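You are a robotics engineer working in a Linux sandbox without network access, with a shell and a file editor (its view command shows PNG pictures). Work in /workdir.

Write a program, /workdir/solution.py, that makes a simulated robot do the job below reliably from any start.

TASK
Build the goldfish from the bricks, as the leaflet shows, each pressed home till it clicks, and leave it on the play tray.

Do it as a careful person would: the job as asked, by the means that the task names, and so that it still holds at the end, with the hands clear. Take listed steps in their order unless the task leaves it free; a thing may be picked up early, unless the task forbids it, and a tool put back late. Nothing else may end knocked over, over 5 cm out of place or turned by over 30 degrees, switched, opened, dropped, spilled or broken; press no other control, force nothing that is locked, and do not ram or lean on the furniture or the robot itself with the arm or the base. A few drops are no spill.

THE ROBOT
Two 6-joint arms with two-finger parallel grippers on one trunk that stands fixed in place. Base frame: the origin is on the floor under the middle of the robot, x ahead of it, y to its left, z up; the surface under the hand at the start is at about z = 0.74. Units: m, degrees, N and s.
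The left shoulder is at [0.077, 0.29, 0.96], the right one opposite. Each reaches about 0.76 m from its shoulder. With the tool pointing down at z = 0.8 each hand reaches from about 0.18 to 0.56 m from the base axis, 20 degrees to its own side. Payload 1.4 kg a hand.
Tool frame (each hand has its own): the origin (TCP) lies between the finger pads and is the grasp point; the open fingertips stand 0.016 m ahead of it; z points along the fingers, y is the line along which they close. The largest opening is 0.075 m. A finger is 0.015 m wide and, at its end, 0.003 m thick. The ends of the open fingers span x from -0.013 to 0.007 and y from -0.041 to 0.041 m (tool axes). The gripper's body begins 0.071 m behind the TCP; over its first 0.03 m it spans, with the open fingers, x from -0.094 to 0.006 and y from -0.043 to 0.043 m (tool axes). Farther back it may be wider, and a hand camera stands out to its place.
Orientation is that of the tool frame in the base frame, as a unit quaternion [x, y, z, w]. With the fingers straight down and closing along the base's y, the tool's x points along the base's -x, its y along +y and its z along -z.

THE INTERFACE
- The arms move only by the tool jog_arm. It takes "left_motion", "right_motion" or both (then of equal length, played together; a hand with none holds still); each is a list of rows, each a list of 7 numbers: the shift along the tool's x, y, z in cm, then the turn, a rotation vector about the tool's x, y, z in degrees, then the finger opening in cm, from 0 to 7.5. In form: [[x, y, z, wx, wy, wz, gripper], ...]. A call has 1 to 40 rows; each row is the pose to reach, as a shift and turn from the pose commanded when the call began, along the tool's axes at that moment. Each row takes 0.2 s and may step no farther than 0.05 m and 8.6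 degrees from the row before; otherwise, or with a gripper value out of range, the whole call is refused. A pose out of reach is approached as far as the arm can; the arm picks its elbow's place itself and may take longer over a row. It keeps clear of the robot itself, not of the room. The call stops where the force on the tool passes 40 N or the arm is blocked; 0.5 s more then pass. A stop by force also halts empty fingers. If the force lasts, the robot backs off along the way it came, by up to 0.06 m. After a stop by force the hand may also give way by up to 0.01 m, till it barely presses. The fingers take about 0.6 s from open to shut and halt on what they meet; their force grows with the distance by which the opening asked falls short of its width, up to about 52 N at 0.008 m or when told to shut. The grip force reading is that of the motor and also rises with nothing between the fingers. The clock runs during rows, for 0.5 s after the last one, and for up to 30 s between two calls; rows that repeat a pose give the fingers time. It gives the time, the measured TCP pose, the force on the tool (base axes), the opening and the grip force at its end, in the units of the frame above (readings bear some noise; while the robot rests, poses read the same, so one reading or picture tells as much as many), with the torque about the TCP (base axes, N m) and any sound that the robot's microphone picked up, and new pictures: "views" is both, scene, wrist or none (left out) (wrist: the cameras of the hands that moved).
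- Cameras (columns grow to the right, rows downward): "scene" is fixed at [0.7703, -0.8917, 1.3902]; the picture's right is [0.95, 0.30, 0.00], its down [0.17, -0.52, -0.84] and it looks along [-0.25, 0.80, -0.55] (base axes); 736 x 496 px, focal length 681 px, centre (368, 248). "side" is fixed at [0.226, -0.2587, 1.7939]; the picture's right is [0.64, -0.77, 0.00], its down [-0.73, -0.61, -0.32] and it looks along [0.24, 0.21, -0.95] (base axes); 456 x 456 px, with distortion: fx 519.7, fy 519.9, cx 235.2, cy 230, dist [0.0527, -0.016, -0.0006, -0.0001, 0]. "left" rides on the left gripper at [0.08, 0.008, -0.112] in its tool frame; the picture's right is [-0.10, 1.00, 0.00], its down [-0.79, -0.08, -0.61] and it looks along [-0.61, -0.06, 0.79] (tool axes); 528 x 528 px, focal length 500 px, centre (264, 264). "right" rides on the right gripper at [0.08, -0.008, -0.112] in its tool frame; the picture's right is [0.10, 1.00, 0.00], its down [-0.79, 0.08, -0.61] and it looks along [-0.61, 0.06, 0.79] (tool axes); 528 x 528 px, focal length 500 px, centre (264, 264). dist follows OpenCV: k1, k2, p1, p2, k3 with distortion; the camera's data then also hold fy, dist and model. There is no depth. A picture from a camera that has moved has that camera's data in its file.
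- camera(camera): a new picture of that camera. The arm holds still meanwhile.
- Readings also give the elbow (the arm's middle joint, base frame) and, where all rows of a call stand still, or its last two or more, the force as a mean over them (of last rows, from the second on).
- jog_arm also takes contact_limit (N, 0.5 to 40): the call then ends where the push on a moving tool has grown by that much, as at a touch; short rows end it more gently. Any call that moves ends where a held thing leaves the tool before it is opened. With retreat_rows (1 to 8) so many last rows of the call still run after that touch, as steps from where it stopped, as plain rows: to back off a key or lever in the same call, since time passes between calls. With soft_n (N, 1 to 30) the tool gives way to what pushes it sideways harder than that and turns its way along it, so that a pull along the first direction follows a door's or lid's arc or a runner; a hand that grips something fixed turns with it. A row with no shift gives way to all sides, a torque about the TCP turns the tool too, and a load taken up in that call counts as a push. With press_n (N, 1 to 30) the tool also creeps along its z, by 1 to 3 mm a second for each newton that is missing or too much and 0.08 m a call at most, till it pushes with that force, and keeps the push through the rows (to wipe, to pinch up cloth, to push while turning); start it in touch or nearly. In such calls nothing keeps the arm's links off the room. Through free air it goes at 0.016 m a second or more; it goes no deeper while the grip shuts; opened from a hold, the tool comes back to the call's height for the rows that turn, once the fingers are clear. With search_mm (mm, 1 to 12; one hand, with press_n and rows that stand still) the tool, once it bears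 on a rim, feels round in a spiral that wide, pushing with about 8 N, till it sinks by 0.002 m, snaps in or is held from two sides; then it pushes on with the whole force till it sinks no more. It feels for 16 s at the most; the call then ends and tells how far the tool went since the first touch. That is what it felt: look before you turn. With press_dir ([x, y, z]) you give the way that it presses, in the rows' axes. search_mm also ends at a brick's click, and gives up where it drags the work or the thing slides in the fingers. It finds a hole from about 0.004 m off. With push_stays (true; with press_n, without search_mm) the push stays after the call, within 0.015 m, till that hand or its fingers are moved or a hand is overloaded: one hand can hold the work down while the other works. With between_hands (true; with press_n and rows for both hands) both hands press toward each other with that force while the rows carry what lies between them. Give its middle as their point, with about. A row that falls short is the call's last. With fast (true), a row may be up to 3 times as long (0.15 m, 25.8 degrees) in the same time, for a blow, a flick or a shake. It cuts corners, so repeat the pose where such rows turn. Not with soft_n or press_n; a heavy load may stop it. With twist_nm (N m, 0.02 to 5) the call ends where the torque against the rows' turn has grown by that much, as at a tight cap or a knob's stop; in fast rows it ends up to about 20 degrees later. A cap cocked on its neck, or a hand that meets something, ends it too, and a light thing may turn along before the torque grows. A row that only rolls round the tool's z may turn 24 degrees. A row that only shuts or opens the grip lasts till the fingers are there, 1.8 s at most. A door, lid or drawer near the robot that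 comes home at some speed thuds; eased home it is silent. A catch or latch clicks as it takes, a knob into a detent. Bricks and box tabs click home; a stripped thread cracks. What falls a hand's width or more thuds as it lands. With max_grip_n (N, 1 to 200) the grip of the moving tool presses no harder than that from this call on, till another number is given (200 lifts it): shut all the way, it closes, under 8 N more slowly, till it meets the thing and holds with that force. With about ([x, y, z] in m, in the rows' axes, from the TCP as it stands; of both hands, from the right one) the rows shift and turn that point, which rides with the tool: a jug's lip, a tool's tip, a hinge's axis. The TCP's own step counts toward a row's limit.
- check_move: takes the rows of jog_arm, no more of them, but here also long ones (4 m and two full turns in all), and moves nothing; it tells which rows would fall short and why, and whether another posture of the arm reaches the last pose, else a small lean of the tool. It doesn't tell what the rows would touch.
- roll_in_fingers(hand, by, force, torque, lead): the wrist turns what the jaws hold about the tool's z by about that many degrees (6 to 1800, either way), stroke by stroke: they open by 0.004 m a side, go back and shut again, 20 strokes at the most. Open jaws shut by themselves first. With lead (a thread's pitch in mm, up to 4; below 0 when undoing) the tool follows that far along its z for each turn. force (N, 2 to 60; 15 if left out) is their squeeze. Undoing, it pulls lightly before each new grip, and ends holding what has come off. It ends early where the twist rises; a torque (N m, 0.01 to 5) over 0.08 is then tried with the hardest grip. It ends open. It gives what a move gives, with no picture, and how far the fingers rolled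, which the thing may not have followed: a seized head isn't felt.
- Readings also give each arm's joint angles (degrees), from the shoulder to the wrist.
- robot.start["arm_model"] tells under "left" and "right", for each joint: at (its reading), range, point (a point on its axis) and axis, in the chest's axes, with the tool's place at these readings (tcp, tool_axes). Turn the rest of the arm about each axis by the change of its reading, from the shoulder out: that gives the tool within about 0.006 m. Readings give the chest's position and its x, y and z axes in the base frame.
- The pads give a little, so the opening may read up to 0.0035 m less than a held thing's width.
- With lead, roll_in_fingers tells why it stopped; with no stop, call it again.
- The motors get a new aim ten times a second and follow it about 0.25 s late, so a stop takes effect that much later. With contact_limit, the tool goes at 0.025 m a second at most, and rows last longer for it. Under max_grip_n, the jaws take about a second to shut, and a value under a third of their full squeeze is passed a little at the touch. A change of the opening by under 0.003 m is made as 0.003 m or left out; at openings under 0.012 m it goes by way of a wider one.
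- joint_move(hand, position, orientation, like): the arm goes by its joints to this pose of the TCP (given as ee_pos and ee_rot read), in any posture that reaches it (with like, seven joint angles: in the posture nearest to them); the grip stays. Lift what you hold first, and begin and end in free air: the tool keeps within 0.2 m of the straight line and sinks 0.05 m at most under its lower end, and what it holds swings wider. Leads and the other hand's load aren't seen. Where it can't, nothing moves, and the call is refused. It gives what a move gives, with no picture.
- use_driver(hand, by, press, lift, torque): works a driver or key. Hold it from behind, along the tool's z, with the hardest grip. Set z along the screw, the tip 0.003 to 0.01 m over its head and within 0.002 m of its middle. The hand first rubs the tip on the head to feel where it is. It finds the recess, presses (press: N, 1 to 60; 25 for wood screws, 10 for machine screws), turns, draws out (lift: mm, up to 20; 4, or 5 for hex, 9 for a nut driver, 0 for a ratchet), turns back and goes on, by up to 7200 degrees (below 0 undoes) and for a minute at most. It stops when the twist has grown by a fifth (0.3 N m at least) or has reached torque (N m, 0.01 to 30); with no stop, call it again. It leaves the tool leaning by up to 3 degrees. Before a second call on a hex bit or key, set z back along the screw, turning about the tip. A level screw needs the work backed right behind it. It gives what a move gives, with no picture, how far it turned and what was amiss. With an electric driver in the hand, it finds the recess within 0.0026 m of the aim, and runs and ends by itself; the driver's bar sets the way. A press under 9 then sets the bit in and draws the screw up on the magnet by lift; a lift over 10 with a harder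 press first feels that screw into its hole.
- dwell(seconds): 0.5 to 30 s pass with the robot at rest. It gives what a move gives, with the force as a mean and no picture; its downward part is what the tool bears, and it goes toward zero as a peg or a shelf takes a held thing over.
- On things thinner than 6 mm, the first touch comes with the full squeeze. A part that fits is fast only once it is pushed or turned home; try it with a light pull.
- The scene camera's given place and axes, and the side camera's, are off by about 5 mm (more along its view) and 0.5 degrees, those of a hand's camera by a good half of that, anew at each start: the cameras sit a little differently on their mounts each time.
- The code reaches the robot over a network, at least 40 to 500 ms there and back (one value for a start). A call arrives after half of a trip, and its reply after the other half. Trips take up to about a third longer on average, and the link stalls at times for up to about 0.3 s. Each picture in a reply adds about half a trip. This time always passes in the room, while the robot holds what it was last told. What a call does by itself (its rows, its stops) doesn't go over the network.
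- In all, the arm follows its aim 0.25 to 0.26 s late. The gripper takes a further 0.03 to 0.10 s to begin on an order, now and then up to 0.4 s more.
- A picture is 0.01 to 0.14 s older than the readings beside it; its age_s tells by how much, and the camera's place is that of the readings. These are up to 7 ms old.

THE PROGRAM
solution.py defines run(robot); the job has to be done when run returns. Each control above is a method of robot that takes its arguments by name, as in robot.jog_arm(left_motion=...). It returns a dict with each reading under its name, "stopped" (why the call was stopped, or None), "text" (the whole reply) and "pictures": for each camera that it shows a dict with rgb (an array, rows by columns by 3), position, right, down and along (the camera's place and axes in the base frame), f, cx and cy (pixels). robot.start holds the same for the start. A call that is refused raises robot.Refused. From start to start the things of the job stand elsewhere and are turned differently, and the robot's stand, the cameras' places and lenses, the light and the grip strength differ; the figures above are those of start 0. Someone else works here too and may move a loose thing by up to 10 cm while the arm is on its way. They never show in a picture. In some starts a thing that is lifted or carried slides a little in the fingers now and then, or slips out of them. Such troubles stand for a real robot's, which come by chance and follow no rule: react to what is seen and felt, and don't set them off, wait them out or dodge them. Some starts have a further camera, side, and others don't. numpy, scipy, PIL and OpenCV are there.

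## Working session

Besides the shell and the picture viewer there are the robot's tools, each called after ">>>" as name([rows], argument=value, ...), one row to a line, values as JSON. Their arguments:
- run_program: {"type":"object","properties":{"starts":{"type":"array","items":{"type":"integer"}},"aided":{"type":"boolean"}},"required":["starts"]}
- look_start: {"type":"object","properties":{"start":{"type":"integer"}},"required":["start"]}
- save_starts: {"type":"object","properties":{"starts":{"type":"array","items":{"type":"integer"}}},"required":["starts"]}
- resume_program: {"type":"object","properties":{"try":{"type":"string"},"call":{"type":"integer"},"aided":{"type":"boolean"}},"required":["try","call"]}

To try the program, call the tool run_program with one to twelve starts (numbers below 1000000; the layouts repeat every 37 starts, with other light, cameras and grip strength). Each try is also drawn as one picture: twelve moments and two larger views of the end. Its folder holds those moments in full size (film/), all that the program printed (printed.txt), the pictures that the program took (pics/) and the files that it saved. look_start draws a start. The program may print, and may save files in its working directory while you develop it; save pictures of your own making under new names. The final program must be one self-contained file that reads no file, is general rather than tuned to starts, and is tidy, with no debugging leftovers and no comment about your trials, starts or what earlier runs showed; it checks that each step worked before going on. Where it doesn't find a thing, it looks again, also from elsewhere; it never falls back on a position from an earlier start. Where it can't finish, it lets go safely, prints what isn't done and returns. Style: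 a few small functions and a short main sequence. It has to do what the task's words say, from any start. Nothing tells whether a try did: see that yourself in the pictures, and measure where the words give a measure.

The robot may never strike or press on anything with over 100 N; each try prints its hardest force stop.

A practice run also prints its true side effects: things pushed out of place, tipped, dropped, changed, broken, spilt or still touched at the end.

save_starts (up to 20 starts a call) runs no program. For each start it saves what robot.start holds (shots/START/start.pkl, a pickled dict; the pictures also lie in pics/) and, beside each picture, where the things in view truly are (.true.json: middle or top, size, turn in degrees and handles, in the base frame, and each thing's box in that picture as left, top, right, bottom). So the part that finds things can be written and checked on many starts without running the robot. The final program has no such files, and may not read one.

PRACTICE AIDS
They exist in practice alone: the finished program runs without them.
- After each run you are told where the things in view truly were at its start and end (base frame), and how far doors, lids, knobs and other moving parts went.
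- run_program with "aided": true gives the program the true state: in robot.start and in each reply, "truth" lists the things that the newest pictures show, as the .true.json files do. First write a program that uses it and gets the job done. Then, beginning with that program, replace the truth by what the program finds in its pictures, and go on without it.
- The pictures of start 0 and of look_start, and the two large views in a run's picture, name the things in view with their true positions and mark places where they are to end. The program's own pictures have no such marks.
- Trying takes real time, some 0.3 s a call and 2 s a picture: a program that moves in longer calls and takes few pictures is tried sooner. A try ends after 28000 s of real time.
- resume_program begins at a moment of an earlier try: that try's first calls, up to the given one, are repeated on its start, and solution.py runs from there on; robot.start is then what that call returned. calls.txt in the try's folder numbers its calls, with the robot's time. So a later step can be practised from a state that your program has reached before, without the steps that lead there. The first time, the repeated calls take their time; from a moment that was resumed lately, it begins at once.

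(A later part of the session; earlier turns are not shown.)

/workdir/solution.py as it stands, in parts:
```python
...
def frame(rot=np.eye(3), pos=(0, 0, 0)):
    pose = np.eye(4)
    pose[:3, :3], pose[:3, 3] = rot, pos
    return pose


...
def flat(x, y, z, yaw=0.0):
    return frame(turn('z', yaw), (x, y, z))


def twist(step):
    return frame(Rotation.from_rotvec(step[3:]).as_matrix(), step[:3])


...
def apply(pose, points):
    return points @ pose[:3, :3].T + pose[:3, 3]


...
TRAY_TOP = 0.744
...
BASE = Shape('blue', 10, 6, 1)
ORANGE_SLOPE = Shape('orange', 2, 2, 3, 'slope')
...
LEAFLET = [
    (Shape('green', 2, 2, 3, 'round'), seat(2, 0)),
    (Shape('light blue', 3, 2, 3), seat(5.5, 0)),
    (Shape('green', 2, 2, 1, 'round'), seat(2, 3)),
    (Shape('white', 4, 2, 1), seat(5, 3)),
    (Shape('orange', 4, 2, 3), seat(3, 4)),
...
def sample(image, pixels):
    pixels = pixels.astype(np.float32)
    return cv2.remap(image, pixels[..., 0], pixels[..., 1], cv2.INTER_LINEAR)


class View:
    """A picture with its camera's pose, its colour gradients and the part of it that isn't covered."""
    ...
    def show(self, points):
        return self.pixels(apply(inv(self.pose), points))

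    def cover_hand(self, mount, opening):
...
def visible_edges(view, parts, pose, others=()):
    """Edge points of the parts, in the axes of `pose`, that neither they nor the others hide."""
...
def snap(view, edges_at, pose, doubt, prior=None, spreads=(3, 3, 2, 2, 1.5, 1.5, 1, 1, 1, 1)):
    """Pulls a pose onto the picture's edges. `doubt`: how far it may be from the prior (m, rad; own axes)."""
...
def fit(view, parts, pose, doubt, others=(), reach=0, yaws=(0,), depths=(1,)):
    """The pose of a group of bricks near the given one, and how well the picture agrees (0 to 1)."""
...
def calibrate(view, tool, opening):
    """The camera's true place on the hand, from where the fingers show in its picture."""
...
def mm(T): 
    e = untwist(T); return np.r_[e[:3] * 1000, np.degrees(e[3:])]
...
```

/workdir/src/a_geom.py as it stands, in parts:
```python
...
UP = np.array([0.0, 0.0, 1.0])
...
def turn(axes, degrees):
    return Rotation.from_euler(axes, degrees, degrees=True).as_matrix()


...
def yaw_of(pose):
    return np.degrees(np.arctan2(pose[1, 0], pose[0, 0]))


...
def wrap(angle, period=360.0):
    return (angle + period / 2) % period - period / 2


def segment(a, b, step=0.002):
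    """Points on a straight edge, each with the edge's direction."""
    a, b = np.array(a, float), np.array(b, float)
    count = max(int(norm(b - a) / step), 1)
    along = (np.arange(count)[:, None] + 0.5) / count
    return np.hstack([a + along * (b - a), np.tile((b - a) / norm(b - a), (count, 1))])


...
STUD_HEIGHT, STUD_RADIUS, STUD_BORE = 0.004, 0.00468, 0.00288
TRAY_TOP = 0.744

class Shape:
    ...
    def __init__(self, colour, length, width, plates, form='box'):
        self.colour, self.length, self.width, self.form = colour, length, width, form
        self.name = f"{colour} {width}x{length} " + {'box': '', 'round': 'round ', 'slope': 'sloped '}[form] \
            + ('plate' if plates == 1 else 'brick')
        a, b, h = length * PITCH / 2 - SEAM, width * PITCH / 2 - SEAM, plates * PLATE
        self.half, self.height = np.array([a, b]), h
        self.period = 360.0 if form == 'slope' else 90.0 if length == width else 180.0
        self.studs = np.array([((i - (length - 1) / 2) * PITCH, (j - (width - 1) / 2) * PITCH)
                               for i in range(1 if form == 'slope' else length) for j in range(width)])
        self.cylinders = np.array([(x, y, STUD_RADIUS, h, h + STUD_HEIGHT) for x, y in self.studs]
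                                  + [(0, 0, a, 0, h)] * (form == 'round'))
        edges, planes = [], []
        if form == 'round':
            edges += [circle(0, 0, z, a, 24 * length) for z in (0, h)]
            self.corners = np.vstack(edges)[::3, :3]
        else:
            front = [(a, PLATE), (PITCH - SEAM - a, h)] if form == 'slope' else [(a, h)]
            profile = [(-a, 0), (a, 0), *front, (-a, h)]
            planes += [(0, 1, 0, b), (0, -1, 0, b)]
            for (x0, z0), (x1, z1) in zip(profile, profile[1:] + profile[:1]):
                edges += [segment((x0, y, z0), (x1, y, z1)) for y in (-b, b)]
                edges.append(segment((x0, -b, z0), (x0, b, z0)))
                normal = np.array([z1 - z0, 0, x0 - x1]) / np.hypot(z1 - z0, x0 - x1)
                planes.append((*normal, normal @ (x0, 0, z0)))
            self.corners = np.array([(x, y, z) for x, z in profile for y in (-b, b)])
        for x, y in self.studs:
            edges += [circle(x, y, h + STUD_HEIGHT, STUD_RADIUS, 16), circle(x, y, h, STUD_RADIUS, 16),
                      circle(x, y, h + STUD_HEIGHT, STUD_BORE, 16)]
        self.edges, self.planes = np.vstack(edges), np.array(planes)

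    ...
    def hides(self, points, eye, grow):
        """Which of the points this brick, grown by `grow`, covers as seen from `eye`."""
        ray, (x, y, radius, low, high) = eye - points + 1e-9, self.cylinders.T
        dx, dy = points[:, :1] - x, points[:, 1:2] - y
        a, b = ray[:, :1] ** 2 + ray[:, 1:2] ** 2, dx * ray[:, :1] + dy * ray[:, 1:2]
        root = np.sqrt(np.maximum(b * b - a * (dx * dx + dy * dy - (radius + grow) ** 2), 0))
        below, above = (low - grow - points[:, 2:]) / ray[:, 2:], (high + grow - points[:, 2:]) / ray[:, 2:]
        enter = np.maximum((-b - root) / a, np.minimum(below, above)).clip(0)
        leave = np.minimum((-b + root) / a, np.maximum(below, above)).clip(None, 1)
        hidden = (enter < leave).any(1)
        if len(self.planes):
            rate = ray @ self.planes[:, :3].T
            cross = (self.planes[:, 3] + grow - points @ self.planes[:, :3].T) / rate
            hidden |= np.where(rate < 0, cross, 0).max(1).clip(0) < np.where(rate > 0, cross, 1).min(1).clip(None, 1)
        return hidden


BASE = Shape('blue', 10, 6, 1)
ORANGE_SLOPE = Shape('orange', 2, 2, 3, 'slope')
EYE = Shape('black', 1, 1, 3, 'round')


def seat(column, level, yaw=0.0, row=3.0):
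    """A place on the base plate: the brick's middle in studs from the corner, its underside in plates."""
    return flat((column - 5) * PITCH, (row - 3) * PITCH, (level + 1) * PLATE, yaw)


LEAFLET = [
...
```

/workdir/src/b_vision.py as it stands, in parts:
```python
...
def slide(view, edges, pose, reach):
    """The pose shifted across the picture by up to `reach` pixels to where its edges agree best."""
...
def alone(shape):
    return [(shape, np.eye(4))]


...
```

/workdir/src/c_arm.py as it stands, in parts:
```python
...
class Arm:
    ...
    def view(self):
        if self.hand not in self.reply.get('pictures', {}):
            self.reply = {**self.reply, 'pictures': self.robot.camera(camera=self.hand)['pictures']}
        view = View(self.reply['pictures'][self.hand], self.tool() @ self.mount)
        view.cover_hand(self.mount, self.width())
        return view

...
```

```bash
cd /workdir; cat > dev/common.py <<'EOF'
import sys; sys.path.insert(0,'/workdir')
import pickle, json, glob, os, time, cv2, numpy as np
np.set_printoptions(precision=2, suppress=True, linewidth=190)
NAMES={'blue base plate':'blue 6x10 plate','light blue two-by-three brick':'light blue 2x3 brick','green round brick':'green 2x2 round brick','white two-by-four building plate':'white 2x4 plate','green round plate':'green 2x2 round plate','orange two-by-four brick':'orange 2x4 brick','orange two-by-three brick':'orange 2x3 brick','yellow two-by-four building plate':'yellow 2x4 plate','orange two-by-three building plate':'orange 2x3 plate','orange two-by-four building plate':'orange 2x4 plate','orange two-by-two brick':'orange 2x2 brick','orange two-by-two sloped brick':'orange 2x2 sloped brick','red two-by-two sloped brick':'red 2x2 sloped brick','white one-by-two brick':'white 1x2 brick','black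 round brick':'black 1x1 round brick'}
def start(s): return pickle.load(open(f'/workdir/shots/{s}/start.pkl','rb'))
def truth(s):
    T={}
    for f in glob.glob(f'/workdir/shots/{s}/pics/*.true.json'):
        for t in json.load(open(f))['things']: T[NAMES.get(t['name'],t['name'])]=t
    return T
SHOTS=sorted(int(d) for d in os.listdir('/workdir/shots'))
def sheet(tiles,n,path='/workdir/dev/v.png'):
    tiles=list(tiles); tiles+=[tiles[0]*0]*(-len(tiles)%n)
    cv2.imwrite(path,np.vstack([np.hstack(tiles[i:i+n]) for i in range(0,len(tiles),n)])[...,::-1])
EOF
cat > dev/e10.py <<'EOF'
from common import *
from solution import *
SH={s.name:s for s,_ in LEAFLET}; SH[BASE.name]=BASE
stats={}
errs=[]
for s in SHOTS:
    st,T=start(s),truth(s)
    for h in ('left','right'):
        tool=frame(Rotation.from_quat(st[h+'_ee_rot']).as_matrix(), st[h+'_ee_pos'])
        v=View(st['pictures'][h]); mount,_=calibrate(v,tool,.075); v=View(st['pictures'][h],tool@mount); v.cover_hand(mount,.075)
        parts=[(SH[n],flat(*t['centre'][:2],TRAY_TOP,t['yaw'])) for n,t in T.items() if n in SH and 'sloped' not in n]
        parts=[(a,inv(tool)@b) for a,b in parts if sample(v.free,v.show(b[:3,3][None])[None])[0,0]>0]
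        if len(parts)<4: continue
        pose,m=fit(v,parts,tool,[.01]*3+[.1]*3,reach=70,yaws=(-6,-4,-2,0,2,4,6))
        pose,m=snap(v,lambda p:visible_edges(v,parts,p),pose,[.01]*3+[.1]*3,tool)
        if m<.4: continue
        errs.append(mm(inv(tool)@pose))
        t=T['play tray']; tp=flat(*t['top'],t['yaw'])
        poly=v.show(apply(pose@inv(tool)@tp,np.array([[.3,.12,0],[.3,-.12,0],[-.3,-.12,0],[-.3,.12,0]])))
        M=np.zeros_like(v.free); cv2.fillConvexPoly(M,poly.astype(np.int32),1); grey=np.median(v.rgb[(M&v.free)>0],0)
        hsv=cv2.cvtColor((cv2.GaussianBlur(v.rgb,(0,0),1)/grey).astype(np.float32),cv2.COLOR_RGB2HSV)
        stats.setdefault('grey',[]).append(np.r_[grey,grey])
        O=(1-cv2.dilate(M,np.ones((61,61),np.uint8)))&v.free; O[200:]=0
        if O.sum()>500: stats.setdefault('wood',[]).append(np.percentile(hsv[O>0],[15,85],axis=0).T.ravel())
        for n,t in T.items():
            if n not in SH: continue
            P=pose@inv(tool)@flat(*t['centre'][:2],TRAY_TOP,t['yaw'])
            M=np.zeros_like(v.free); cv2.fillConvexPoly(M,cv2.convexHull(v.show(apply(P,SH[n].corners)).astype(np.int32)),1); M=cv2.erode(M,np.ones((5,5) if 'slop' not in n else (15,15),np.uint8))
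            if (M&v.free).sum()<max(100,.9*M.sum()) and n!=BASE.name or (M&v.free).sum()<100: continue
            px=hsv[(M&v.free)>0].copy(); px[:,0]=(px[:,0]+60)%360-60
            stats.setdefault(SH[n].colour,[]).append(np.percentile(px,[15,85],axis=0).T.ravel())
print(len(errs), np.std(errs,0), np.abs(errs).max(0))
for k,a in stats.items():
    a=np.array(a); print(k,len(a)); print('   ',np.percentile(a,[0,5,50,95,100],axis=0).T.round(2).tolist())
EOF
cd dev; python3 e10.py
```

```text
43 [1.21 3.48 1.12 1.78 2.   2.08] [3.07 9.98 3.21 3.71 5.28 4.83]
grey 43
    [[113.0, 125.3, 155.0, 180.0, 203.0], [94.0, 116.2, 143.0, 170.0, 187.0], [89.0, 107.0, 131.0, 157.8, 164.0], [113.0, 125.3, 155.0, 180.0, 203.0], [94.0, 116.2, 143.0, 170.0, 187.0], [89.0, 107.0, 131.0, 157.8, 164.0]]
wood 43
    [[33.83, 35.8, 40.49, 47.98, 57.71], [36.26, 38.25, 44.02, 56.07, 79.08], [0.19, 0.21, 0.26, 0.3, 0.31], [0.3, 0.31, 0.34, 0.43, 0.45], [0.5, 0.63, 0.84, 1.26, 1.39], [1.26, 1.32, 1.39, 1.54, 1.57]]
blue 42
    [[213.79, 218.01, 220.59, 221.43, 221.81], [218.4, 220.22, 222.74, 224.35, 224.58], [0.37, 0.38, 0.61, 0.68, 0.68], [0.63, 0.65, 0.74, 0.79, 0.81], [0.56, 0.6, 0.69, 0.76, 0.84], [0.93, 0.95, 1.01, 1.07, 1.11]]
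white 43
    [[37.25, 52.86, 64.85, 94.78, 110.19], [71.29, 76.17, 119.16, 193.32, 206.2], [0.02, 0.04, 0.05, 0.07, 0.12], [0.05, 0.06, 0.08, 0.12, 0.16], [0.5, 0.56, 0.88, 1.11, 1.14], [0.79, 1.32, 1.46, 1.54, 1.58]]
orange 81
    [[18.49, 19.35, 21.77, 23.62, 26.22], [22.02, 22.99, 25.62, 28.19, 29.22], [0.51, 0.65, 0.75, 0.81, 0.86], [0.7, 0.77, 0.89, 0.94, 0.97], [0.45, 0.64, 0.89, 1.14, 1.26], [0.61, 1.25, 1.45, 1.55, 1.65]]
red 28
    [[1.94, 2.26, 2.6, 3.45, 5.59], [3.05, 3.31, 3.8, 4.92, 7.4], [0.56, 0.58, 0.68, 0.71, 0.75], [0.68, 0.74, 0.81, 0.85, 0.86], [0.54, 0.55, 0.75, 0.94, 0.99], [1.01, 1.16, 1.2, 1.29, 1.32]]
black 26
    [[33.66, 34.38, 63.53, 92.48, 95.97], [57.53, 72.96, 125.54, 171.86, 189.85], [0.02, 0.03, 0.04, 0.09, 0.14], [0.06, 0.06, 0.09, 0.21, 0.33], [0.08, 0.15, 0.21, 0.3, 0.37], [0.19, 0.23, 0.41, 0.85, 1.06]]
light blue 18
    [[185.31, 191.14, 202.42, 204.7, 204.84], [190.08, 195.79, 204.94, 206.75, 207.31], [0.29, 0.33, 0.37, 0.39, 0.4], [0.37, 0.4, 0.43, 0.46, 0.47], [0.6, 0.6, 0.7, 0.81, 0.82], [1.31, 1.35, 1.44, 1.51, 1.51]]
green 23
    [[113.72, 114.65, 124.52, 128.68, 129.68], [120.31, 122.94, 129.77, 133.04, 133.23], [0.31, 0.34, 0.45, 0.55, 0.55], [0.45, 0.52, 0.65, 0.69, 0.74], [0.25, 0.32, 0.43, 0.57, 0.6], [0.41, 0.46, 0.8, 0.87, 0.88]]
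yellow 8
    [[35.95, 36.07, 37.17, 40.25, 40.51], [40.35, 40.69, 41.82, 44.74, 45.13], [0.75, 0.75, 0.81, 0.84, 0.84], [0.86, 0.88, 0.96, 0.99, 0.99], [0.72, 0.76, 0.95, 1.02, 1.05], [1.3, 1.31, 1.41, 1.49, 1.51]]
```

```bash
cd /workdir; python3 - <<'EOF'
import pickle, numpy as np
st=pickle.load(open('shots/0/start.pkl','rb'))
m=st['arm_model']['right']
print({k:(v if k!='joints' else [(j['at'],j['range']) for j in v]) for k,v in m.items()})
log,notes=pickle.load(open('runs/010_start29/log.pkl','rb'))
r=log[9][2]; print({k:v for k,v in r.items() if k.startswith('right')}); print(r['pictures'])
print(log[9][2]['text'])
EOF
ls runs/010_start29/pics | tail -5; cat runs/010_start29/pics/009_right.json; grep -n "joint_move" dev/*.py | head
```

```text
{'at': [-38.89, 23.39, 0.0, 81.25, 74.35, 90.12, -38.66], 'range': [[-148.0, 173.0], [-88.0, 118.0], [0.0, 0.0], [2.0, 175.0], [-88.0, 88.0], [2.0, 178.0], [-118.0, 118.0]], 'point': [[0.06, -0.3, -0.0409], [0.0756, -0.3125, 0.0], [0.0756, -0.3125, 0.0], [0.1572, -0.3783, 0.2423], [0.3535, -0.5367, 0.2384], [0.3852, -0.5623, 0.1651], [0.3549, -0.538, 0.1291]], 'axis': [[0.0, 0.0, 1.0], [0.6279, 0.7783, 0.0], [0.0, 0.0, 0.0], [0.6279, 0.7783, 0.0], [0.6279, 0.7783, 0.0], [-0.7782, 0.6278, -0.0175], [0.0124, -0.0126, -0.9998]], 'slides': [False, False, False, False, False, False, False], 'tcp': [0.3125, -0.5395, -0.0024], 'tool_axes': [[-0.9999, 0.0041, -0.0124], [0.0042, 0.9999, -0.0125], [0.0124, -0.0126, -0.9998]]}
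{'right_ee_pos': [0.4557, 0.0232, 0.7819], 'right_ee_rot': [-0.686, 0.719, 0.084, 0.07], 'right_ft_force': [-2.5, -0.2, 4.0], 'right_moment': [-0.06, 0.04, 0.02], 'right_grip_width': 0.0307, 'right_grip_force': 54.9, 'right_joint angles': [39.5, 65.6, 0.0, 47.8, 59.2, 79.8, -47.2], 'right_elbow': [0.2612, -0.134, 1.0689], "right joints allow a turn about the tool's z of": [170.0, -70.0]}
{'right': {'position': array([ 0.4621, -0.0784,  0.8732]), 'right': array([-0.9986, -0.0514,  0.0035]), 'down': array([-0.0302,  0.6381,  0.7694]), 'along': array([-0.0418,  0.7682, -0.6389]), 'f': 499.5, 'cx': 264.0, 'cy': 264.0, 'age_s': 0.024}}
clock: 21.4
left_ee_pos: [0.2413, 0.4894, 1.0034]
left_ee_rot: [-0.003, 1.0, 0.009, -0.003]
left_ft_force: [-0.2, 0.2, 0.8]
left_moment: [0.0, 0.06, 0.0]
left_grip_width: 0.0749
left_grip_force: 0.1
left_joint angles: [-39.5, 4.6, 0.0, 94.6, 80.4, 91.1, -39.2]
left_elbow: [0.092, 0.326, 1.223]
right_ee_pos: [0.4557, 0.0232, 0.7819]
right_ee_rot: [-0.686, 0.719, 0.084, 0.07]
right_ft_force: [-2.5, -0.2, 4.0]
right_moment: [-0.06, 0.04, 0.02]
right_grip_width: 0.0307
right_grip_force: 54.9
right_joint angles: [39.5, 65.6, 0.0, 47.8, 59.2, 79.8, -47.2]
right_elbow: [0.2612, -0.134, 1.0689]
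right joints allow a turn about the tool's z of: [170.0, -70.0]
chest position: [0.0, 0.0, 0.9599]
chest axes: [[1.0, 0.0, 0.0001], [0.0, 1.0, 0.0], [-0.0001, 0.0, 1.0]]
049_right.png
050_right.json
050_right.png
051_right.json
051_right.png
{"position": [0.4631, -0.0782, 0.8911], "right": [-0.9983, -0.0574, 0.0037], "down": [-0.0337, 0.6371, 0.77], "along": [-0.0466, 0.7686, -0.6381], "f": 499.5, "cx": 264.0, "cy": 264.0, "age_s": 0.029}dev/arm0.py:41:        s.r=s.robot.joint_move(hand=s.h,position=T[:3,3].tolist(),orientation=Rot.from_matrix(T[:3,:3]).as_quat().tolist());s.cmd=T;LOG.append(('reset',s.h,T,s.r))
```

```bash
cd /workdir; df -h . | tail -1; python3 - <<'EOF'
import re
s=open('src/a_geom.py').read()
s=s.replace('''            hidden |= np.where(rate < 0, cross, 0).max(1).clip(0) < np.where(rate > 0, cross, 1).min(1).clip(None, 1)
        return hidden
''','''            hidden |= np.where(rate < 0, cross, 0).max(1).clip(0) < np.where(rate > 0, cross, 1).min(1).clip(None, 1)
        return hidden

    def touches(self, points, grow):
        """Whether any of the points lies in this brick, grown by `grow`."""
        points = points[(np.abs(points - self.middle) < self.extent + grow).all(1)]
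        if not len(points):
            return False
        x, y, radius, low, high = self.cylinders.T
        inside = (np.hypot(points[:, :1] - x, points[:, 1:2] - y) < radius + grow) \\
            & (points[:, 2:] > low - grow) & (points[:, 2:] < high + grow)
        return inside.any() or (len(self.planes) > 0
                                and (points @ self.planes[:, :3].T < self.planes[:, 3] + grow).all(1).any())
''')
s=s.replace('''        self.half, self.height = np.array([a, b]), h
''','''        self.height, self.extent = h, np.array([a, b, (h + STUD_HEIGHT) / 2])
        self.middle = self.extent * UP
''')
s=s.replace("TRAY_TOP = 0.744","TRAY_TOP, TRAY_HALF = 0.744, np.array([0.317, 0.137])")
open('src/a_geom.py','w').write(s)
EOF
cat > src/b2_find.py <<'EOF'


# ---------------------------------------------------------------- finding things

# Range of hue and least saturation, with the tray taken as neutral grey.
HUES = {'red': (-15, 12, 0.4), 'orange': (12, 32, 0.48), 'yellow': (32, 55, 0.58), 'green': (95, 165, 0.25),
        'light blue': (175, 212, 0.2), 'blue': (212, 245, 0.3)}
TRAY_CORNERS = np.array([(1, 1, 0), (-1, 1, 0), (-1, -1, 0), (1, -1, 0)]) * (*TRAY_HALF, 0)


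def from_above(view):
    """The picture as a camera straight over the table would show things that lie on it."""
    size, height, focal = np.array([400, 240]), 10.0, 2500.0
    pose = frame(np.array([[0, 1, 0], [1, 0, 0], [0, 0, -1]]), (0.5, 0, TRAY_TOP + height))
    corners = apply(flat(0.5, 0, TRAY_TOP), TRAY_CORNERS)
    wanted = apply(inv(pose), corners)[:, :2] / height * focal + size / 2 - 0.5
    warp = cv2.getPerspectiveTransform(np.float32(view.show(corners)), np.float32(wanted))
    rgb = cv2.warpPerspective(cv2.GaussianBlur(view.rgb, (0, 0), 0.7), warp, size, borderMode=cv2.BORDER_REPLICATE)
    above = View({'rgb': rgb, 'f': focal, 'cx': size[0] / 2, 'cy': size[1] / 2}, pose)
    above.free = cv2.warpPerspective(view.free, warp, size)
    return above


def find_tray(view):
    """The tray's pose, its y axis pointing away from the robot, and how clearly its rim shows."""
    above = from_above(view)
    rim = np.vstack([segment(a, b, 0.008) for a, b in zip(TRAY_CORNERS, np.roll(TRAY_CORNERS, 1, 0))])
    hits = (slide(above, rim, flat(0.5, 0, TRAY_TOP, yaw), 80) for yaw in np.arange(-150, -30, 1.0))
    return max(hits, key=lambda hit: hit[1])


def silhouette(view, points, grow=0):
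    mask, hull = np.zeros_like(view.free), cv2.convexHull(np.round(view.show(points)).astype(np.int32))
    cv2.fillConvexPoly(mask, hull, 1)
    return cv2.polylines(mask, [hull], True, 1, 2 * grow + 1)


def colour_masks(view, tray):
    """For each brick colour, the pixels that have it."""
    rgb = cv2.GaussianBlur(view.rgb, (0, 0), 1)
    grid = np.mgrid[-0.9:0.9:60j, -0.85:0.85:25j, 0:1].reshape(3, -1).T * (*TRAY_HALF, 0)
    spots = view.show(apply(tray, grid))[None]
    shades = sample(rgb, spots)[sample(view.free, spots) > 0] + 1.0
    shades = shades[shades.max(1) < 1.6 * shades.min(1)]
    grey = np.median(shades, 0) if len(shades) > 10 else np.array([155, 143, 131])
    hue, saturation, value = cv2.split(cv2.cvtColor((rgb / grey).astype(np.float32), cv2.COLOR_RGB2HSV))
    hue = (hue + 60) % 360 - 60
    masks = {name: (low < hue) & (hue <= high) & (saturation > least) for name, (low, high, least) in HUES.items()}
    neutral = ((saturation < 0.2) & (view.free > 0)).astype(np.float32)
    around = cv2.blur(value * neutral, (101, 101)) / (cv2.blur(neutral, (101, 101)) + 1e-6)
    masks['white'] = (saturation < 0.17) & (value > 1.17 * around)
    masks['black'] = (saturation < 0.4) & (value < 0.55 * around)
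    masks = {name: cv2.morphologyEx(np.uint8(mask) & view.free, cv2.MORPH_OPEN, np.ones((3, 3)))
             for name, mask in masks.items()}
    return {name: cv2.morphologyEx(mask, cv2.MORPH_CLOSE, np.ones((5, 5))) for name, mask in masks.items()}


def overlays(view, blob, shape, rotations):
    """For each rotation, the brick's pose on the tray that covers the blob best, and the share of it explained."""
    left, top, width, height = cv2.boundingRect(blob)
    eye, pad = view.pose[:3, 3], max(width, height) // 2 + 4
    field = np.pad(2 * np.float32(blob[top:top + height, left:left + width]) - 1, pad, constant_values=-1)
    field *= np.pad(view.free, pad)[top:top + len(field), left:left + field.shape[1]]

    def under(pixel, rotation):
        ray = view.pose[:3, :3] @ np.r_[(pixel - view.centre) / view.focal, 1]
        level = TRAY_TOP + np.abs(rotation[2]) @ shape.extent
        return frame(rotation, eye + ray * (level - eye[2]) / min(ray[2], -0.05) - rotation @ shape.middle)

    middle = np.array([left + width / 2, top + height / 2])
    for rotation in rotations:
        corners = view.show(apply(under(middle, rotation), shape.corners))
        size = np.ceil(np.ptp(corners, axis=0)[::-1]).astype(int) + 1
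        if (size <= field.shape).all():
            stamp = np.zeros(size, np.float32)
            cv2.fillConvexPoly(stamp, cv2.convexHull(np.round(corners - corners.min(0)).astype(np.int32)), 1)
            _, best, _, spot = cv2.minMaxLoc(cv2.matchTemplate(field, stamp, cv2.TM_CCORR))
            yield best / blob.sum(), under(middle + spot + (left - pad, top - pad) - corners.min(0), rotation)


def explain(view, blob, shapes, rotations):
    """The brick that a blob of colour most likely is, or None."""
    guesses = [(share, shape, pose) for shape in shapes for share, pose in overlays(view, blob, shape, rotations(shape))]
    guesses = sorted((guess for guess in guesses if guess[0] > 0.15), key=lambda guess: -guess[0])
    guesses = [(*slide(view, visible_edges(view, alone(shape), pose), pose, 6), share, shape)
               for share, shape, pose in guesses[:48] if share > guesses[0][0] - 0.3]
    bricks = []
    for pose, _, share, shape in sorted(guesses, key=lambda guess: -guess[1] * (guess[2] + 0.5))[:6]:
        pose, merit = fit(view, alone(shape), pose, [0.004] * 3 + [0.015, 0.015, 0.1])
        bricks.append(Brick(shape, pose, merit, share))
    return max(bricks, key=lambda brick: brick.merit * (brick.share + 0.5), default=None)


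def upright(shape):
    return [turn('z', yaw) for yaw in ([0] if shape is EYE else np.arange(0, shape.period, 3 if shape is BASE else 7.5))]


def detect(view, mask, shapes):
    """The bricks of these shapes that a colour's mask shows."""
    bricks, blobs = [], [*cv2.findContours(mask, cv2.RETR_EXTERNAL, cv2.CHAIN_APPROX_SIMPLE)[0]]
    while blobs:
        blob = cv2.drawContours(np.zeros_like(mask), [blobs.pop()], 0, 1, -1)
        cut = (cv2.dilate(blob, np.ones((5, 5))) > view.free).sum() > 10
        brick = explain(view, blob, shapes, upright) if blob.sum() > 120 and (BASE in shapes or not cut) else None
        if brick and brick.merit > 0.3:
            bricks.append(brick)
            rest = np.uint8(blob > silhouette(view, apply(brick.pose, brick.shape.corners), 4))
            blobs += cv2.findContours(rest, cv2.RETR_EXTERNAL, cv2.CHAIN_APPROX_SIMPLE)[0]
    return bricks


class Brick:
    def __init__(self, shape, pose, merit=1.0, share=1.0):
        self.shape, self.pose, self.merit, self.share = shape, pose, merit, share
EOF
cat > build.sh <<'EOF'
#!/bin/sh
# usage: build.sh [extra dev files]   -> solution.py
cd /workdir; cat src/a_geom.py src/b_vision.py src/b2_find.py src/c_arm.py $(ls src/[d-z]*.py 2>/dev/null) "$@" > solution.py
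EOF
chmod +x build.sh; ./build.sh dev/tap.py
cat > dev/e11.py <<'EOF'
from common import *
from solution import *
for s in SHOTS:
    st,T=start(s),truth(s); t0=time.time()
    v=View(st['pictures']['scene']); tray,m=find_tray(v); t=T['play tray']; t1=time.time()
    b=detect(v,colour_masks(v,tray)['blue'],[BASE]); tb=T[BASE.name]
    print(s,'tray',((tray[:2,3]-t['top'][:2])*1000).round(),round(wrap(yaw_of(tray)-t['yaw'],180),1),round(m,2),[(((x.pose[:3,3]-tb['centre'])*1000).round(),round(wrap(yaw_of(x.pose)-tb['yaw'],180),1).item(),round(x.merit,2),round(x.share,2).item()) for x in b],round(t1-t0,1),round(time.time()-t1,1))
EOF
cd dev; python3 e11.py
```

```text
/dev/vda        252G  1.8G   80G   3% /
0 tray [-8. 20.] -1.0 0.58 [(array([-329., 1256.,   11.]), 78.0, 0.59, 0.28), (array([-296., 1027.,  -28.]), 15.5, 0.41, 0.19), (array([-14.,  11.,   2.]), 0.2, 0.43, 0.95)] 0.3 3.5
1 tray [ 2. 15.] 0.0 0.65 [(array([-1., 12., -8.]), 0.4, 0.52, 0.94)] 0.3 0.8
2 tray [-1.  3.] 1.0 0.72 [(array([ -3.,   4., -10.]), -0.1, 0.44, 0.93)] 0.3 0.7
3 tray [  0. -11.] -1.0 0.68 [(array([  7., -10.,  -7.]), 0.1, 0.5, 0.9)] 0.3 0.7
4 tray [-4.  6.] -1.0 0.68 [(array([-2., -3.,  0.]), -0.3, 0.48, 0.96)] 0.3 0.8
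5 tray [-5. -3.] -1.0 0.72 [(array([-5.,  0., -7.]), -0.6, 0.55, 0.93)] 0.3 0.9
6 tray [19. -7.] 0.0 0.69 [(array([10., -1.,  5.]), 0.2, 0.52, 0.96)] 0.3 0.8
7 tray [ 1. 18.] -1.0 0.72 [(array([-2., 11.,  0.]), -0.3, 0.44, 0.94)] 0.3 0.8
8 tray [ 6. 17.] -1.0 0.59 [(array([4., 4., 8.]), -0.8, 0.44, 0.97)] 0.3 0.7
9 tray [-2.  6.] 0.0 0.61 [(array([-5., -5., -1.]), -0.0, 0.38, 0.92)] 0.3 0.8
10 tray [ 6. -6.] -1.0 0.61 [(array([ 5., -9., -9.]), -0.4, 0.4, 0.92)] 0.5 0.8
11 tray [3. 7.] 0.0 0.64 [(array([-679.,  901.,    4.]), -85.9, 0.36, 0.3), (array([-2., -4., -0.]), 0.6, 0.5, 0.97)] 0.3 3.4
12 tray [12. 13.] 0.0 0.63 [(array([7., 2., 1.]), -0.0, 0.45, 0.96)] 0.3 0.8
13 tray [-3. -5.] 0.0 0.72 [(array([-1., -5., -8.]), 0.2, 0.44, 0.9)] 0.3 1.0
14 tray [-7. 10.] 0.0 0.71 [(array([-5.,  9., -8.]), -1.0, 0.4, 0.93)] 0.3 0.8
15 tray [11.  1.] -1.0 0.62 [(array([10.,  3., -2.]), 0.4, 0.45, 0.92)] 0.3 0.8
16 tray [-2. 18.] 0.0 0.69 [(array([-999., 1492.,  -34.]), -61.4, 0.57, 0.44), (array([-427., 1179.,   17.]), 71.7, 0.62, 0.26), (array([-3., 13., -7.]), -0.2, 0.48, 0.92)] 0.7 3.2
17 tray [ 2. -7.] -1.0 0.61 [(array([-4., -2., -2.]), -0.2, 0.39, 0.96)] 0.3 0.8
18 tray [7. 5.] -1.0 0.73 [(array([  2.,   9., -12.]), -0.2, 0.51, 0.91)] 0.6 0.8
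19 tray [  2. -15.] 0.0 0.65 [(array([-2., -5., -2.]), -0.6, 0.43, 0.95)] 0.3 0.7
20 tray [-4. 21.] 1.0 0.71 [(array([ -1.,  12., -13.]), -0.5, 0.38, 0.91)] 0.3 0.8
21 tray [-3. -4.] 0.0 0.65 [(array([-0., -5., -5.]), 0.3, 0.38, 0.93)] 0.4 0.7
22 tray [ 8. -9.] 1.0 0.67 [(array([ 2., -6., -9.]), 0.6, 0.44, 0.94)] 0.3 0.8
23 tray [3. 3.] 0.0 0.72 [(array([  5.,   0., -13.]), -0.2, 0.41, 0.92)] 0.3 1.7
24 tray [-2. 12.] 1.0 0.7 [(array([-4.,  5., -2.]), 0.7, 0.44, 0.94)] 0.3 1.9
25 tray [ -2. -21.] 0.0 0.69 [(array([ -1., -13.,  -0.]), -0.2, 0.39, 0.95)] 0.3 0.8
26 tray [-1.  6.] -1.0 0.63 [(array([-3., -2., -5.]), 0.2, 0.41, 0.95)] 0.3 0.8
27 tray [-10.  -6.] 1.0 0.71 [(array([-13.,   3.,  -2.]), 0.3, 0.47, 0.95)] 0.3 0.8
28 tray [ 8. -5.] 0.0 0.64 [(array([-762.,  929.,   -5.]), -3.4, 0.7, 0.16), (array([ 9., -4., -8.]), -0.8, 0.42, 0.89)] 0.3 1.1
29 tray [ 3. 11.] 0.0 0.65 [(array([-463., 1171.,   10.]), 75.6, 0.65, 0.24), (array([  4.,   7., -12.]), 0.2, 0.38, 0.93)] 0.3 1.6
30 tray [-10.  10.] 0.0 0.7 [(array([-1.,  8.,  2.]), -0.5, 0.59, 0.96)] 0.3 0.7
31 tray [ 13. -10.] 0.0 0.64 [(array([10., -9., -6.]), -0.5, 0.44, 0.94)] 0.3 1.3
32 tray [ 0. -4.] -1.0 0.64 [(array([-0.,  4., -3.]), 0.2, 0.47, 0.93)] 0.3 0.8
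33 tray [0. 9.] 0.0 0.68 [(array([-4.,  1.,  5.]), 0.6, 0.5, 0.96)] 0.3 0.8
34 tray [-2.  1.] -1.0 0.69 [(array([ -3.,  -2., -10.]), -0.4, 0.46, 0.94)] 0.3 1.5
35 tray [-5. -9.] 0.0 0.64 [(array([ -3., -10.,  -1.]), -0.3, 0.35, 0.95)] 0.3 0.7
36 tray [13. 17.] -1.0 0.63 [(array([8., 8., 1.]), 0.2, 0.45, 0.96)] 0.3 0.8
37 tray [ 0. 16.] -1.0 0.66 [(array([-165., 1123.,  -22.]), -47.9, 0.3, 0.19), (array([-199., 1357.,   14.]), 71.9, 0.61, 0.25), (array([ 1., 11., -2.]), 0.0, 0.58, 0.96)] 0.3 3.2
38 tray [-2. 11.] 0.0 0.69 [(array([-3.,  8., -1.]), -0.0, 0.36, 0.9)] 0.3 0.8
39 tray [ -1. -10.] 1.0 0.65 [(array([-3.,  1., -3.]), 0.1, 0.49, 0.95)] 0.3 0.8
40 tray [12. 13.] -1.0 0.55 [(array([10.,  7., -2.]), -0.9, 0.44, 0.98)] 0.4 0.8
41 tray [12. -2.] -1.0 0.62 [(array([12., -5., -2.]), -0.5, 0.43, 0.91)] 0.3 0.8
42 tray [3. 1.] 0.0 0.66 [(array([-4.,  3.,  1.]), 0.6, 0.43, 0.96)] 0.3 0.8
43 tray [ 3. 13.] 1.0 0.62 [(array([-1.,  7.,  4.]), 0.6, 0.41, 0.95)] 0.3 0.8
44 tray [-3.  2.] 0.0 0.72 [(array([-6., -5.,  0.]), 0.3, 0.47, 0.94)] 0.3 0.8
45 tray [-6. 17.] 0.0 0.55 [(array([-7.,  9., -1.]), 0.4, 0.46, 0.95)] 0.4 0.8
46 tray [-10.  10.] 1.0 0.7 [(array([-4.,  6., -5.]), -0.1, 0.36, 0.95)] 0.3 1.0
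47 tray [-2.  2.] -1.0 0.62 [(array([-8.,  0., -4.]), -0.5, 0.4, 0.94)] 0.3 0.7
48 tray [ 3. -5.] 0.0 0.65 [(array([  3.,  -5., -11.]), 0.2, 0.44, 0.92)] 0.3 0.9
49 tray [ 8. 21.] 0.0 0.72 [(array([10., 17., -6.]), -0.8, 0.52, 0.92)] 0.3 0.8
50 tray [5. 3.] 0.0 0.68 [(array([ 1., -6.,  5.]), 0.0, 0.47, 0.96)] 0.3 0.7
51 tray [-7. 22.] 1.0 0.6 [(array([-12.,   4.,   8.]), -0.1, 0.4, 0.97)] 0.3 0.7
52 tray [-13.  -7.] 0.0 0.66 [(array([-16.,  -4.,  -8.]), -0.0, 0.39, 0.95)] 0.3 0.7
53 tray [2. 6.] 0.0 0.67 [(array([8., 3., 1.]), 0.5, 0.44, 0.94)] 0.3 0.7
54 tray [ -6. -27.] 0.0 0.62 [(array([ -4., -24.,   4.]), 0.2, 0.4, 0.97)] 0.3 0.7
55 tray [15. -7.] -1.0 0.71 [(array([11.,  2.,  1.]), 0.3, 0.46, 0.95)] 0.3 0.8
56 tray [-2.  1.] 0.0 0.71 [(array([-3.,  1., -4.]), 0.1, 0.54, 0.94)] 0.3 1.6
```

```bash
cd /workdir; cat > dev/e12.py <<'EOF'
from common import *
from solution import *
SH={s.name:s for s,_ in LEAFLET}; SH[BASE.name]=BASE
if not os.path.exists('views.pkl'):
  V=[]
  for s in SHOTS:
    st,T=start(s),truth(s)
    for h in ('left','right'):
        tool=frame(Rotation.from_quat(st[h+'_ee_rot']).as_matrix(), st[h+'_ee_pos'])
        v=View(st['pictures'][h]); mount,_=calibrate(v,tool,.075); v=View(st['pictures'][h],tool@mount); v.cover_hand(mount,.075)
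        parts=[(SH[n],flat(*t['centre'][:2],TRAY_TOP,t['yaw'])) for n,t in T.items() if n in SH and 'sloped' not in n]
        parts=[(a,inv(tool)@b) for a,b in parts if sample(v.free,v.show(b[:3,3][None])[None])[0,0]>0]
        if len(parts)<3: continue
        pose,m=fit(v,parts,tool,[.01]*3+[.1]*3,reach=70,yaws=(-6,-4,-2,0,2,4,6))
        pose,m=snap(v,lambda p:visible_edges(v,parts,p),pose,[.01]*3+[.1]*3,tool)
        if m>.4: V.append((s,h,tool@inv(pose)@tool,mount))
  pickle.dump(V,open('views.pkl','wb'))
V=pickle.load(open('views.pkl','rb')); rng=np.random.default_rng(0)
tiles=[]; good={}
for s,h,tool,mount in V:
    st,T=start(s),truth(s); t0=time.time()
    exact=View(st['pictures'][h],tool@mount); exact.cover_hand(mount,.075)
    v=View(st['pictures'][h],tool@twist(np.r_[rng.normal(0,.002,3),rng.normal(0,.008,3)])@mount); v.cover_hand(mount,.075)
    t=T['play tray']; tray=flat(*t['top'],t['yaw']); masks=colour_masks(v,flat(*t['top'],wrap(t['yaw']+90,180)-90))
    true=[(SH[n],flat(*t['centre'][:2],TRAY_TOP,t['yaw'])) for n,t in T.items() if n in SH]+[(SH['red 2x3 sloped brick'],tray@flat(-.177,.086,0)),(EYE,tray@flat(-.18,-.108,0)),(ORANGE_SLOPE,tray@flat(-.185,.023,0))]
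    found=[b for c,m in masks.items() for b in detect(v,m,[x for x in SH.values() if x.colour==c])]
    bad=[]; im=v.rgb.copy()
    for b in found:
        P=exact.pose@inv(v.pose)@b.pose
        ok=any(sh is b.shape and norm(P[:2,3]-p[:2,3])<.012 and (sh is EYE or abs(wrap(yaw_of(P)-yaw_of(p),min(180,sh.period)))<7) for sh,p in true)
        if ok: good.setdefault(b.shape.name,[]).append((b.merit,b.share))
        else: bad.append(('false',b.shape.name,round(b.merit,2),round(float(b.share),2)))
        for p in v.show(apply(b.pose,visible_edges(v,alone(b.shape),b.pose)[:,:3])).round().astype(int): im[p[1],p[0]]=(0,255,0) if ok else (255,0,255)
    for sh,p in true:
        M=silhouette(exact,apply(p,sh.corners),7)
        if M.sum() and (M>exact.free).sum()==0 and not any(b.shape is sh and norm((exact.pose@inv(v.pose)@b.pose)[:2,3]-p[:2,3])<.012 for b in found): bad.append(('missed',sh.name))
    if bad:
        print(s,h,len(found),round(time.time()-t0,1),bad); cv2.putText(im,f'{s}{h[0]}',(5,20),0,.7,(255,0,0),2)
        lab=v.rgb*0
        for c,col in zip(('red','orange','yellow','green','light blue','blue','white','black'),((255,0,0),(255,128,0),(255,255,0),(0,200,0),(100,200,255),(0,0,255),(255,255,255),(120,120,120))): lab[masks[c]>0]=col
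        tiles.append(np.hstack([im[:400],cv2.resize(lab[:400],(264,400))]))
for k,a in good.items(): print(k,len(a),np.percentile(a,[0,10,50,100],axis=0).T.round(2).tolist())
if tiles: sheet(tiles[:8],2)
EOF
cd dev; time python3 e12.py
```

```text
7 left 7 1.8 [('missed', 'black 1x1 round brick'), ('missed', 'black 1x1 round brick')]
8 left 7 1.7 [('missed', 'black 1x1 round brick')]
14 left 8 1.4 [('false', 'blue 6x10 plate', 0.56, 0.67)]
16 left 7 1.8 [('missed', 'black 1x1 round brick'), ('missed', 'black 1x1 round brick')]
18 right 6 0.8 [('missed', 'white 1x2 brick')]
19 right 7 1.2 [('missed', 'white 1x2 brick')]
23 left 6 1.7 [('false', 'blue 6x10 plate', 0.4, 0.66)]
34 left 8 1.6 [('missed', 'black 1x1 round brick')]
35 left 6 1.0 [('false', 'blue 6x10 plate', 0.55, 0.83)]
39 right 10 1.7 [('false', 'blue 6x10 plate', 0.53, 0.99), ('missed', 'white 1x2 brick')]
40 left 8 1.4 [('false', 'blue 6x10 plate', 0.44, 0.46)]
41 left 10 1.7 [('false', 'blue 6x10 plate', 0.36, 0.19)]
43 right 7 1.5 [('false', 'blue 6x10 plate', 0.39, 0.76)]
44 left 7 1.8 [('missed', 'black 1x1 round brick'), ('missed', 'black 1x1 round brick')]
49 left 8 1.4 [('missed', 'black 1x1 round brick')]
53 left 6 1.3 [('missed', 'black 1x1 round brick'), ('missed', 'black 1x1 round brick')]
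56 right 7 1.1 [('missed', 'white 1x2 brick')]
red 2x2 sloped brick 28 [[0.56, 0.57, 0.66, 0.7], [0.87, 0.89, 0.92, 0.95]]
orange 2x4 brick 11 [[0.53, 0.54, 0.61, 0.63], [0.89, 0.91, 0.93, 0.96]]
orange 2x2 sloped brick 38 [[0.53, 0.57, 0.63, 0.7], [0.85, 0.88, 0.92, 0.95]]
orange 2x4 plate 14 [[0.53, 0.56, 0.61, 0.66], [0.85, 0.87, 0.89, 0.94]]
white 1x2 brick 15 [[0.44, 0.48, 0.53, 0.62], [0.25, 0.31, 0.49, 0.66]]
white 2x4 plate 17 [[0.46, 0.5, 0.56, 0.61], [0.22, 0.36, 0.63, 0.84]]
black 1x1 round brick 41 [[0.43, 0.52, 0.59, 0.72], [0.21, 0.7, 0.81, 0.91]]
yellow 2x4 plate 3 [[0.58, 0.6, 0.68, 0.71], [0.83, 0.84, 0.89, 0.9]]
green 2x2 round brick 10 [[0.5, 0.55, 0.62, 0.65], [0.85, 0.87, 0.89, 0.94]]
green 2x2 round plate 11 [[0.53, 0.58, 0.63, 0.68], [0.87, 0.9, 0.91, 0.94]]
blue 6x10 plate 24 [[0.44, 0.51, 0.59, 0.64], [0.88, 0.9, 0.95, 0.98]]
red 2x3 sloped brick 25 [[0.53, 0.57, 0.64, 0.69], [0.72, 0.84, 0.91, 0.97]]
light blue 2x3 brick 8 [[0.56, 0.57, 0.6, 0.64], [0.91, 0.91, 0.92, 0.96]]
orange 2x3 plate 16 [[0.49, 0.53, 0.57, 0.65], [0.83, 0.86, 0.89, 0.94]]
orange 2x2 brick 6 [[0.53, 0.54, 0.66, 0.68], [0.87, 0.88, 0.92, 0.97]]
orange 2x3 brick 4 [[0.59, 0.61, 0.68, 0.69], [0.9, 0.91, 0.93, 0.96]]
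real	1m29.063s
user	1m27.352s
sys	0m0.718s
```

View /workdir/dev/v.png

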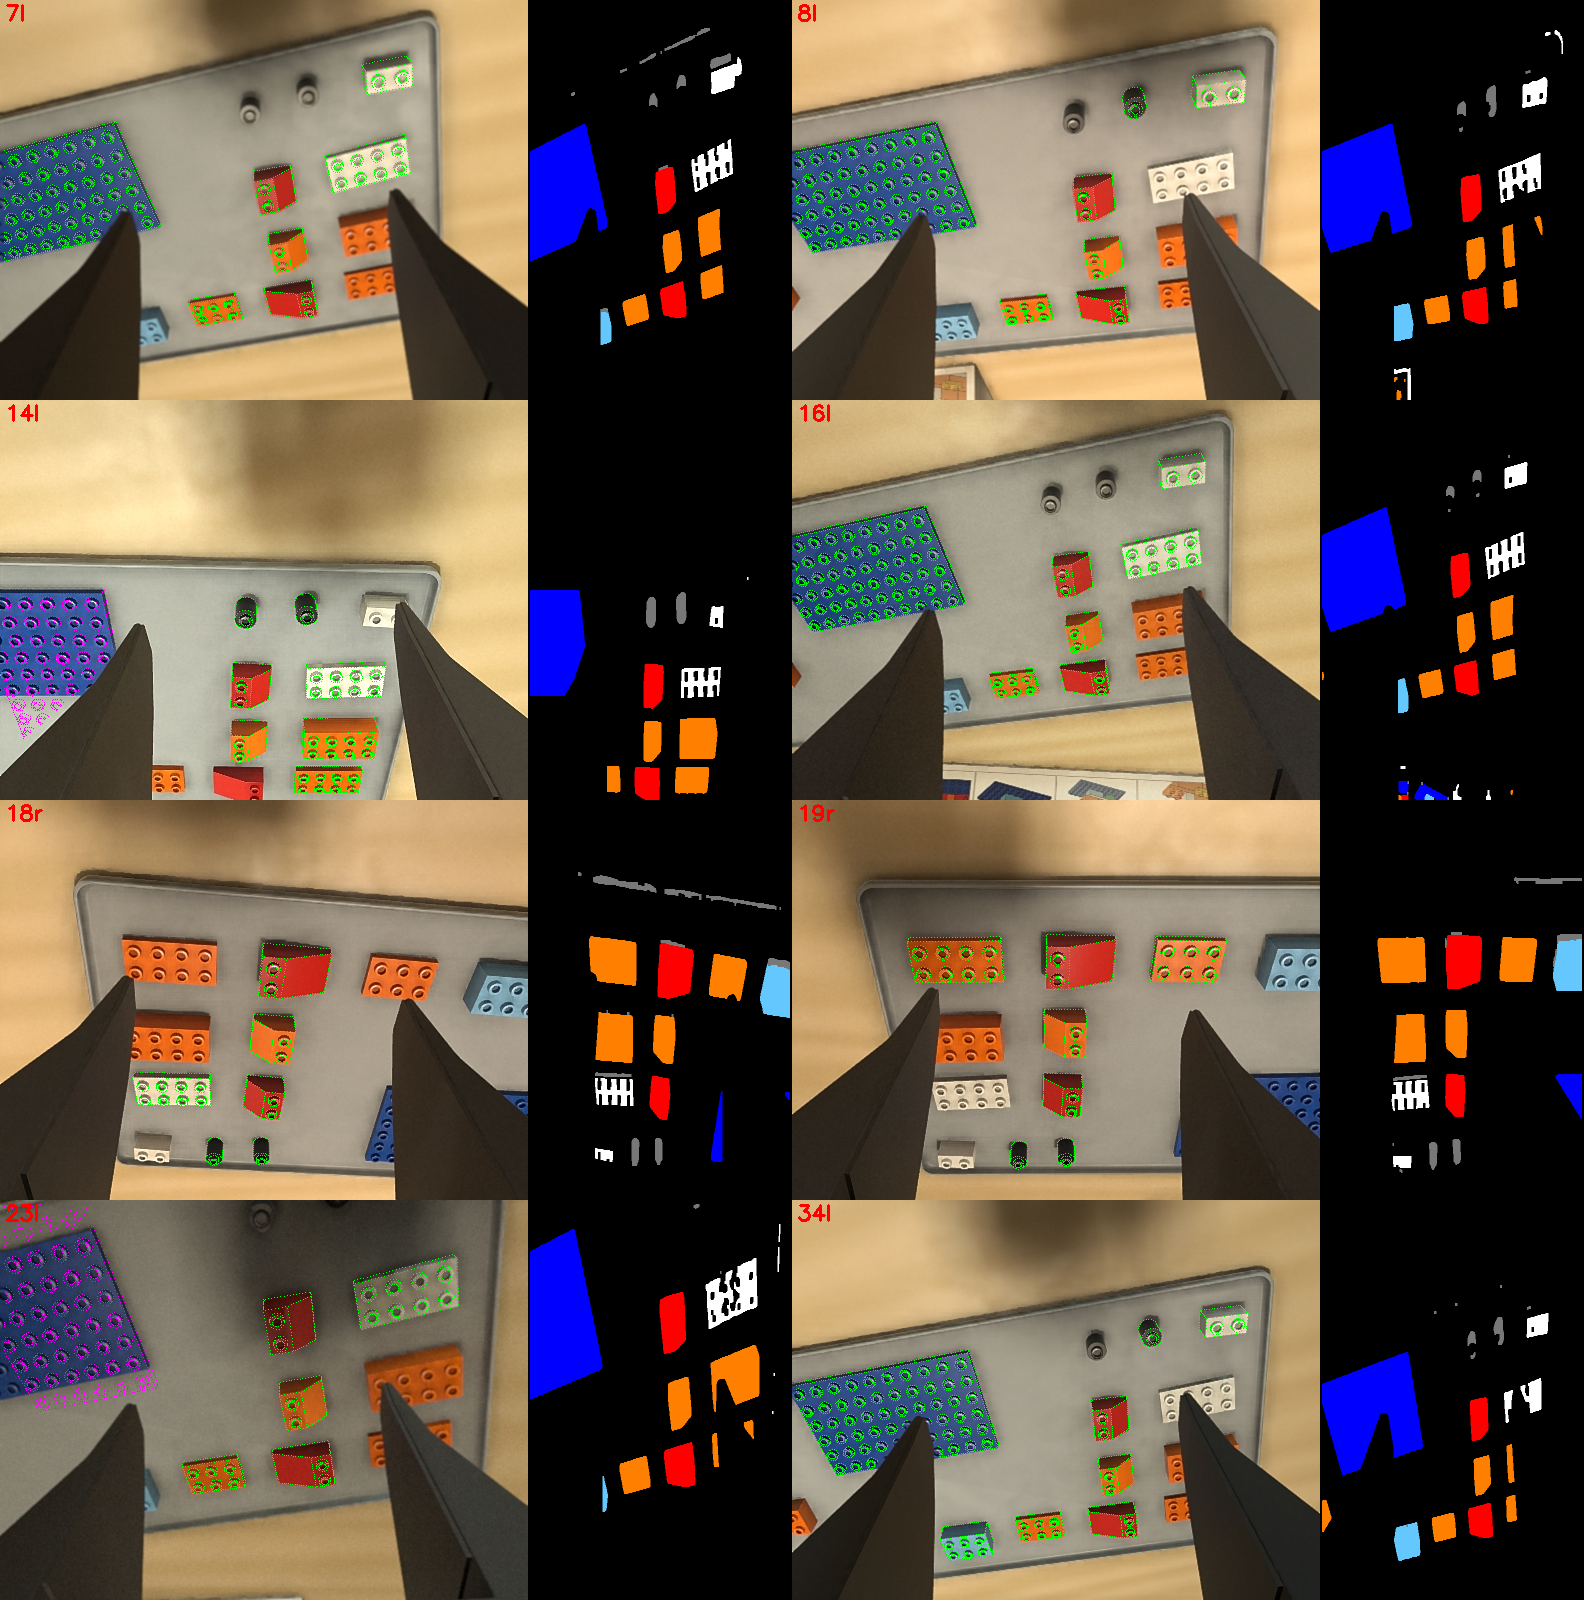

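```bash
cd /workdir; python3 - <<'EOF'
s=open('src/b2_find.py').read()
s=s.replace('''    eye, pad = view.pose[:3, 3], max(width, height) // 2 + 4
    field = np.pad(2 * np.float32(blob[top:top + height, left:left + width]) - 1, pad, constant_values=-1)
''','''    eye, pad = view.pose[:3, 3], 50
    field = np.pad(blob[top:top + height, left:left + width], pad)
    field = np.float32(np.where(field, 1, -0.1 if shape.colour in PATCHY else -1))
''')
s=s.replace("TRAY_CORNERS =","PATCHY = ('white', 'black')  # Shade or glare makes parts of these look like the tray.\nTRAY_CORNERS =")
s=s.replace("pose), pose, 6), share, shape)","pose), pose, reach), share, shape)")
s=s.replace('''    guesses = sorted((guess for''','''    reach = 16 if shapes[0].colour in PATCHY else 6
    guesses = sorted((guess for''')
s=s.replace("blob.sum() > 120","blob.sum() > 60").replace("cv2.MORPH_CLOSE, np.ones((5, 5))) for","cv2.MORPH_CLOSE, np.ones((7, 7) if name in PATCHY else (3, 3)))\n            for")
s=s.replace("value < 0.55 * around","value < 0.58 * around")
open('src/b2_find.py','w').write(s)
EOF
./build.sh dev/tap.py; cd dev; time python3 e12.py | grep -v "^[a-z]* [0-9x]* [a-z ]*XX"
```

```text
Still running in the background as job /tmp/bash_jobs.1000/a0e80988e504 (pid 1703).
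```

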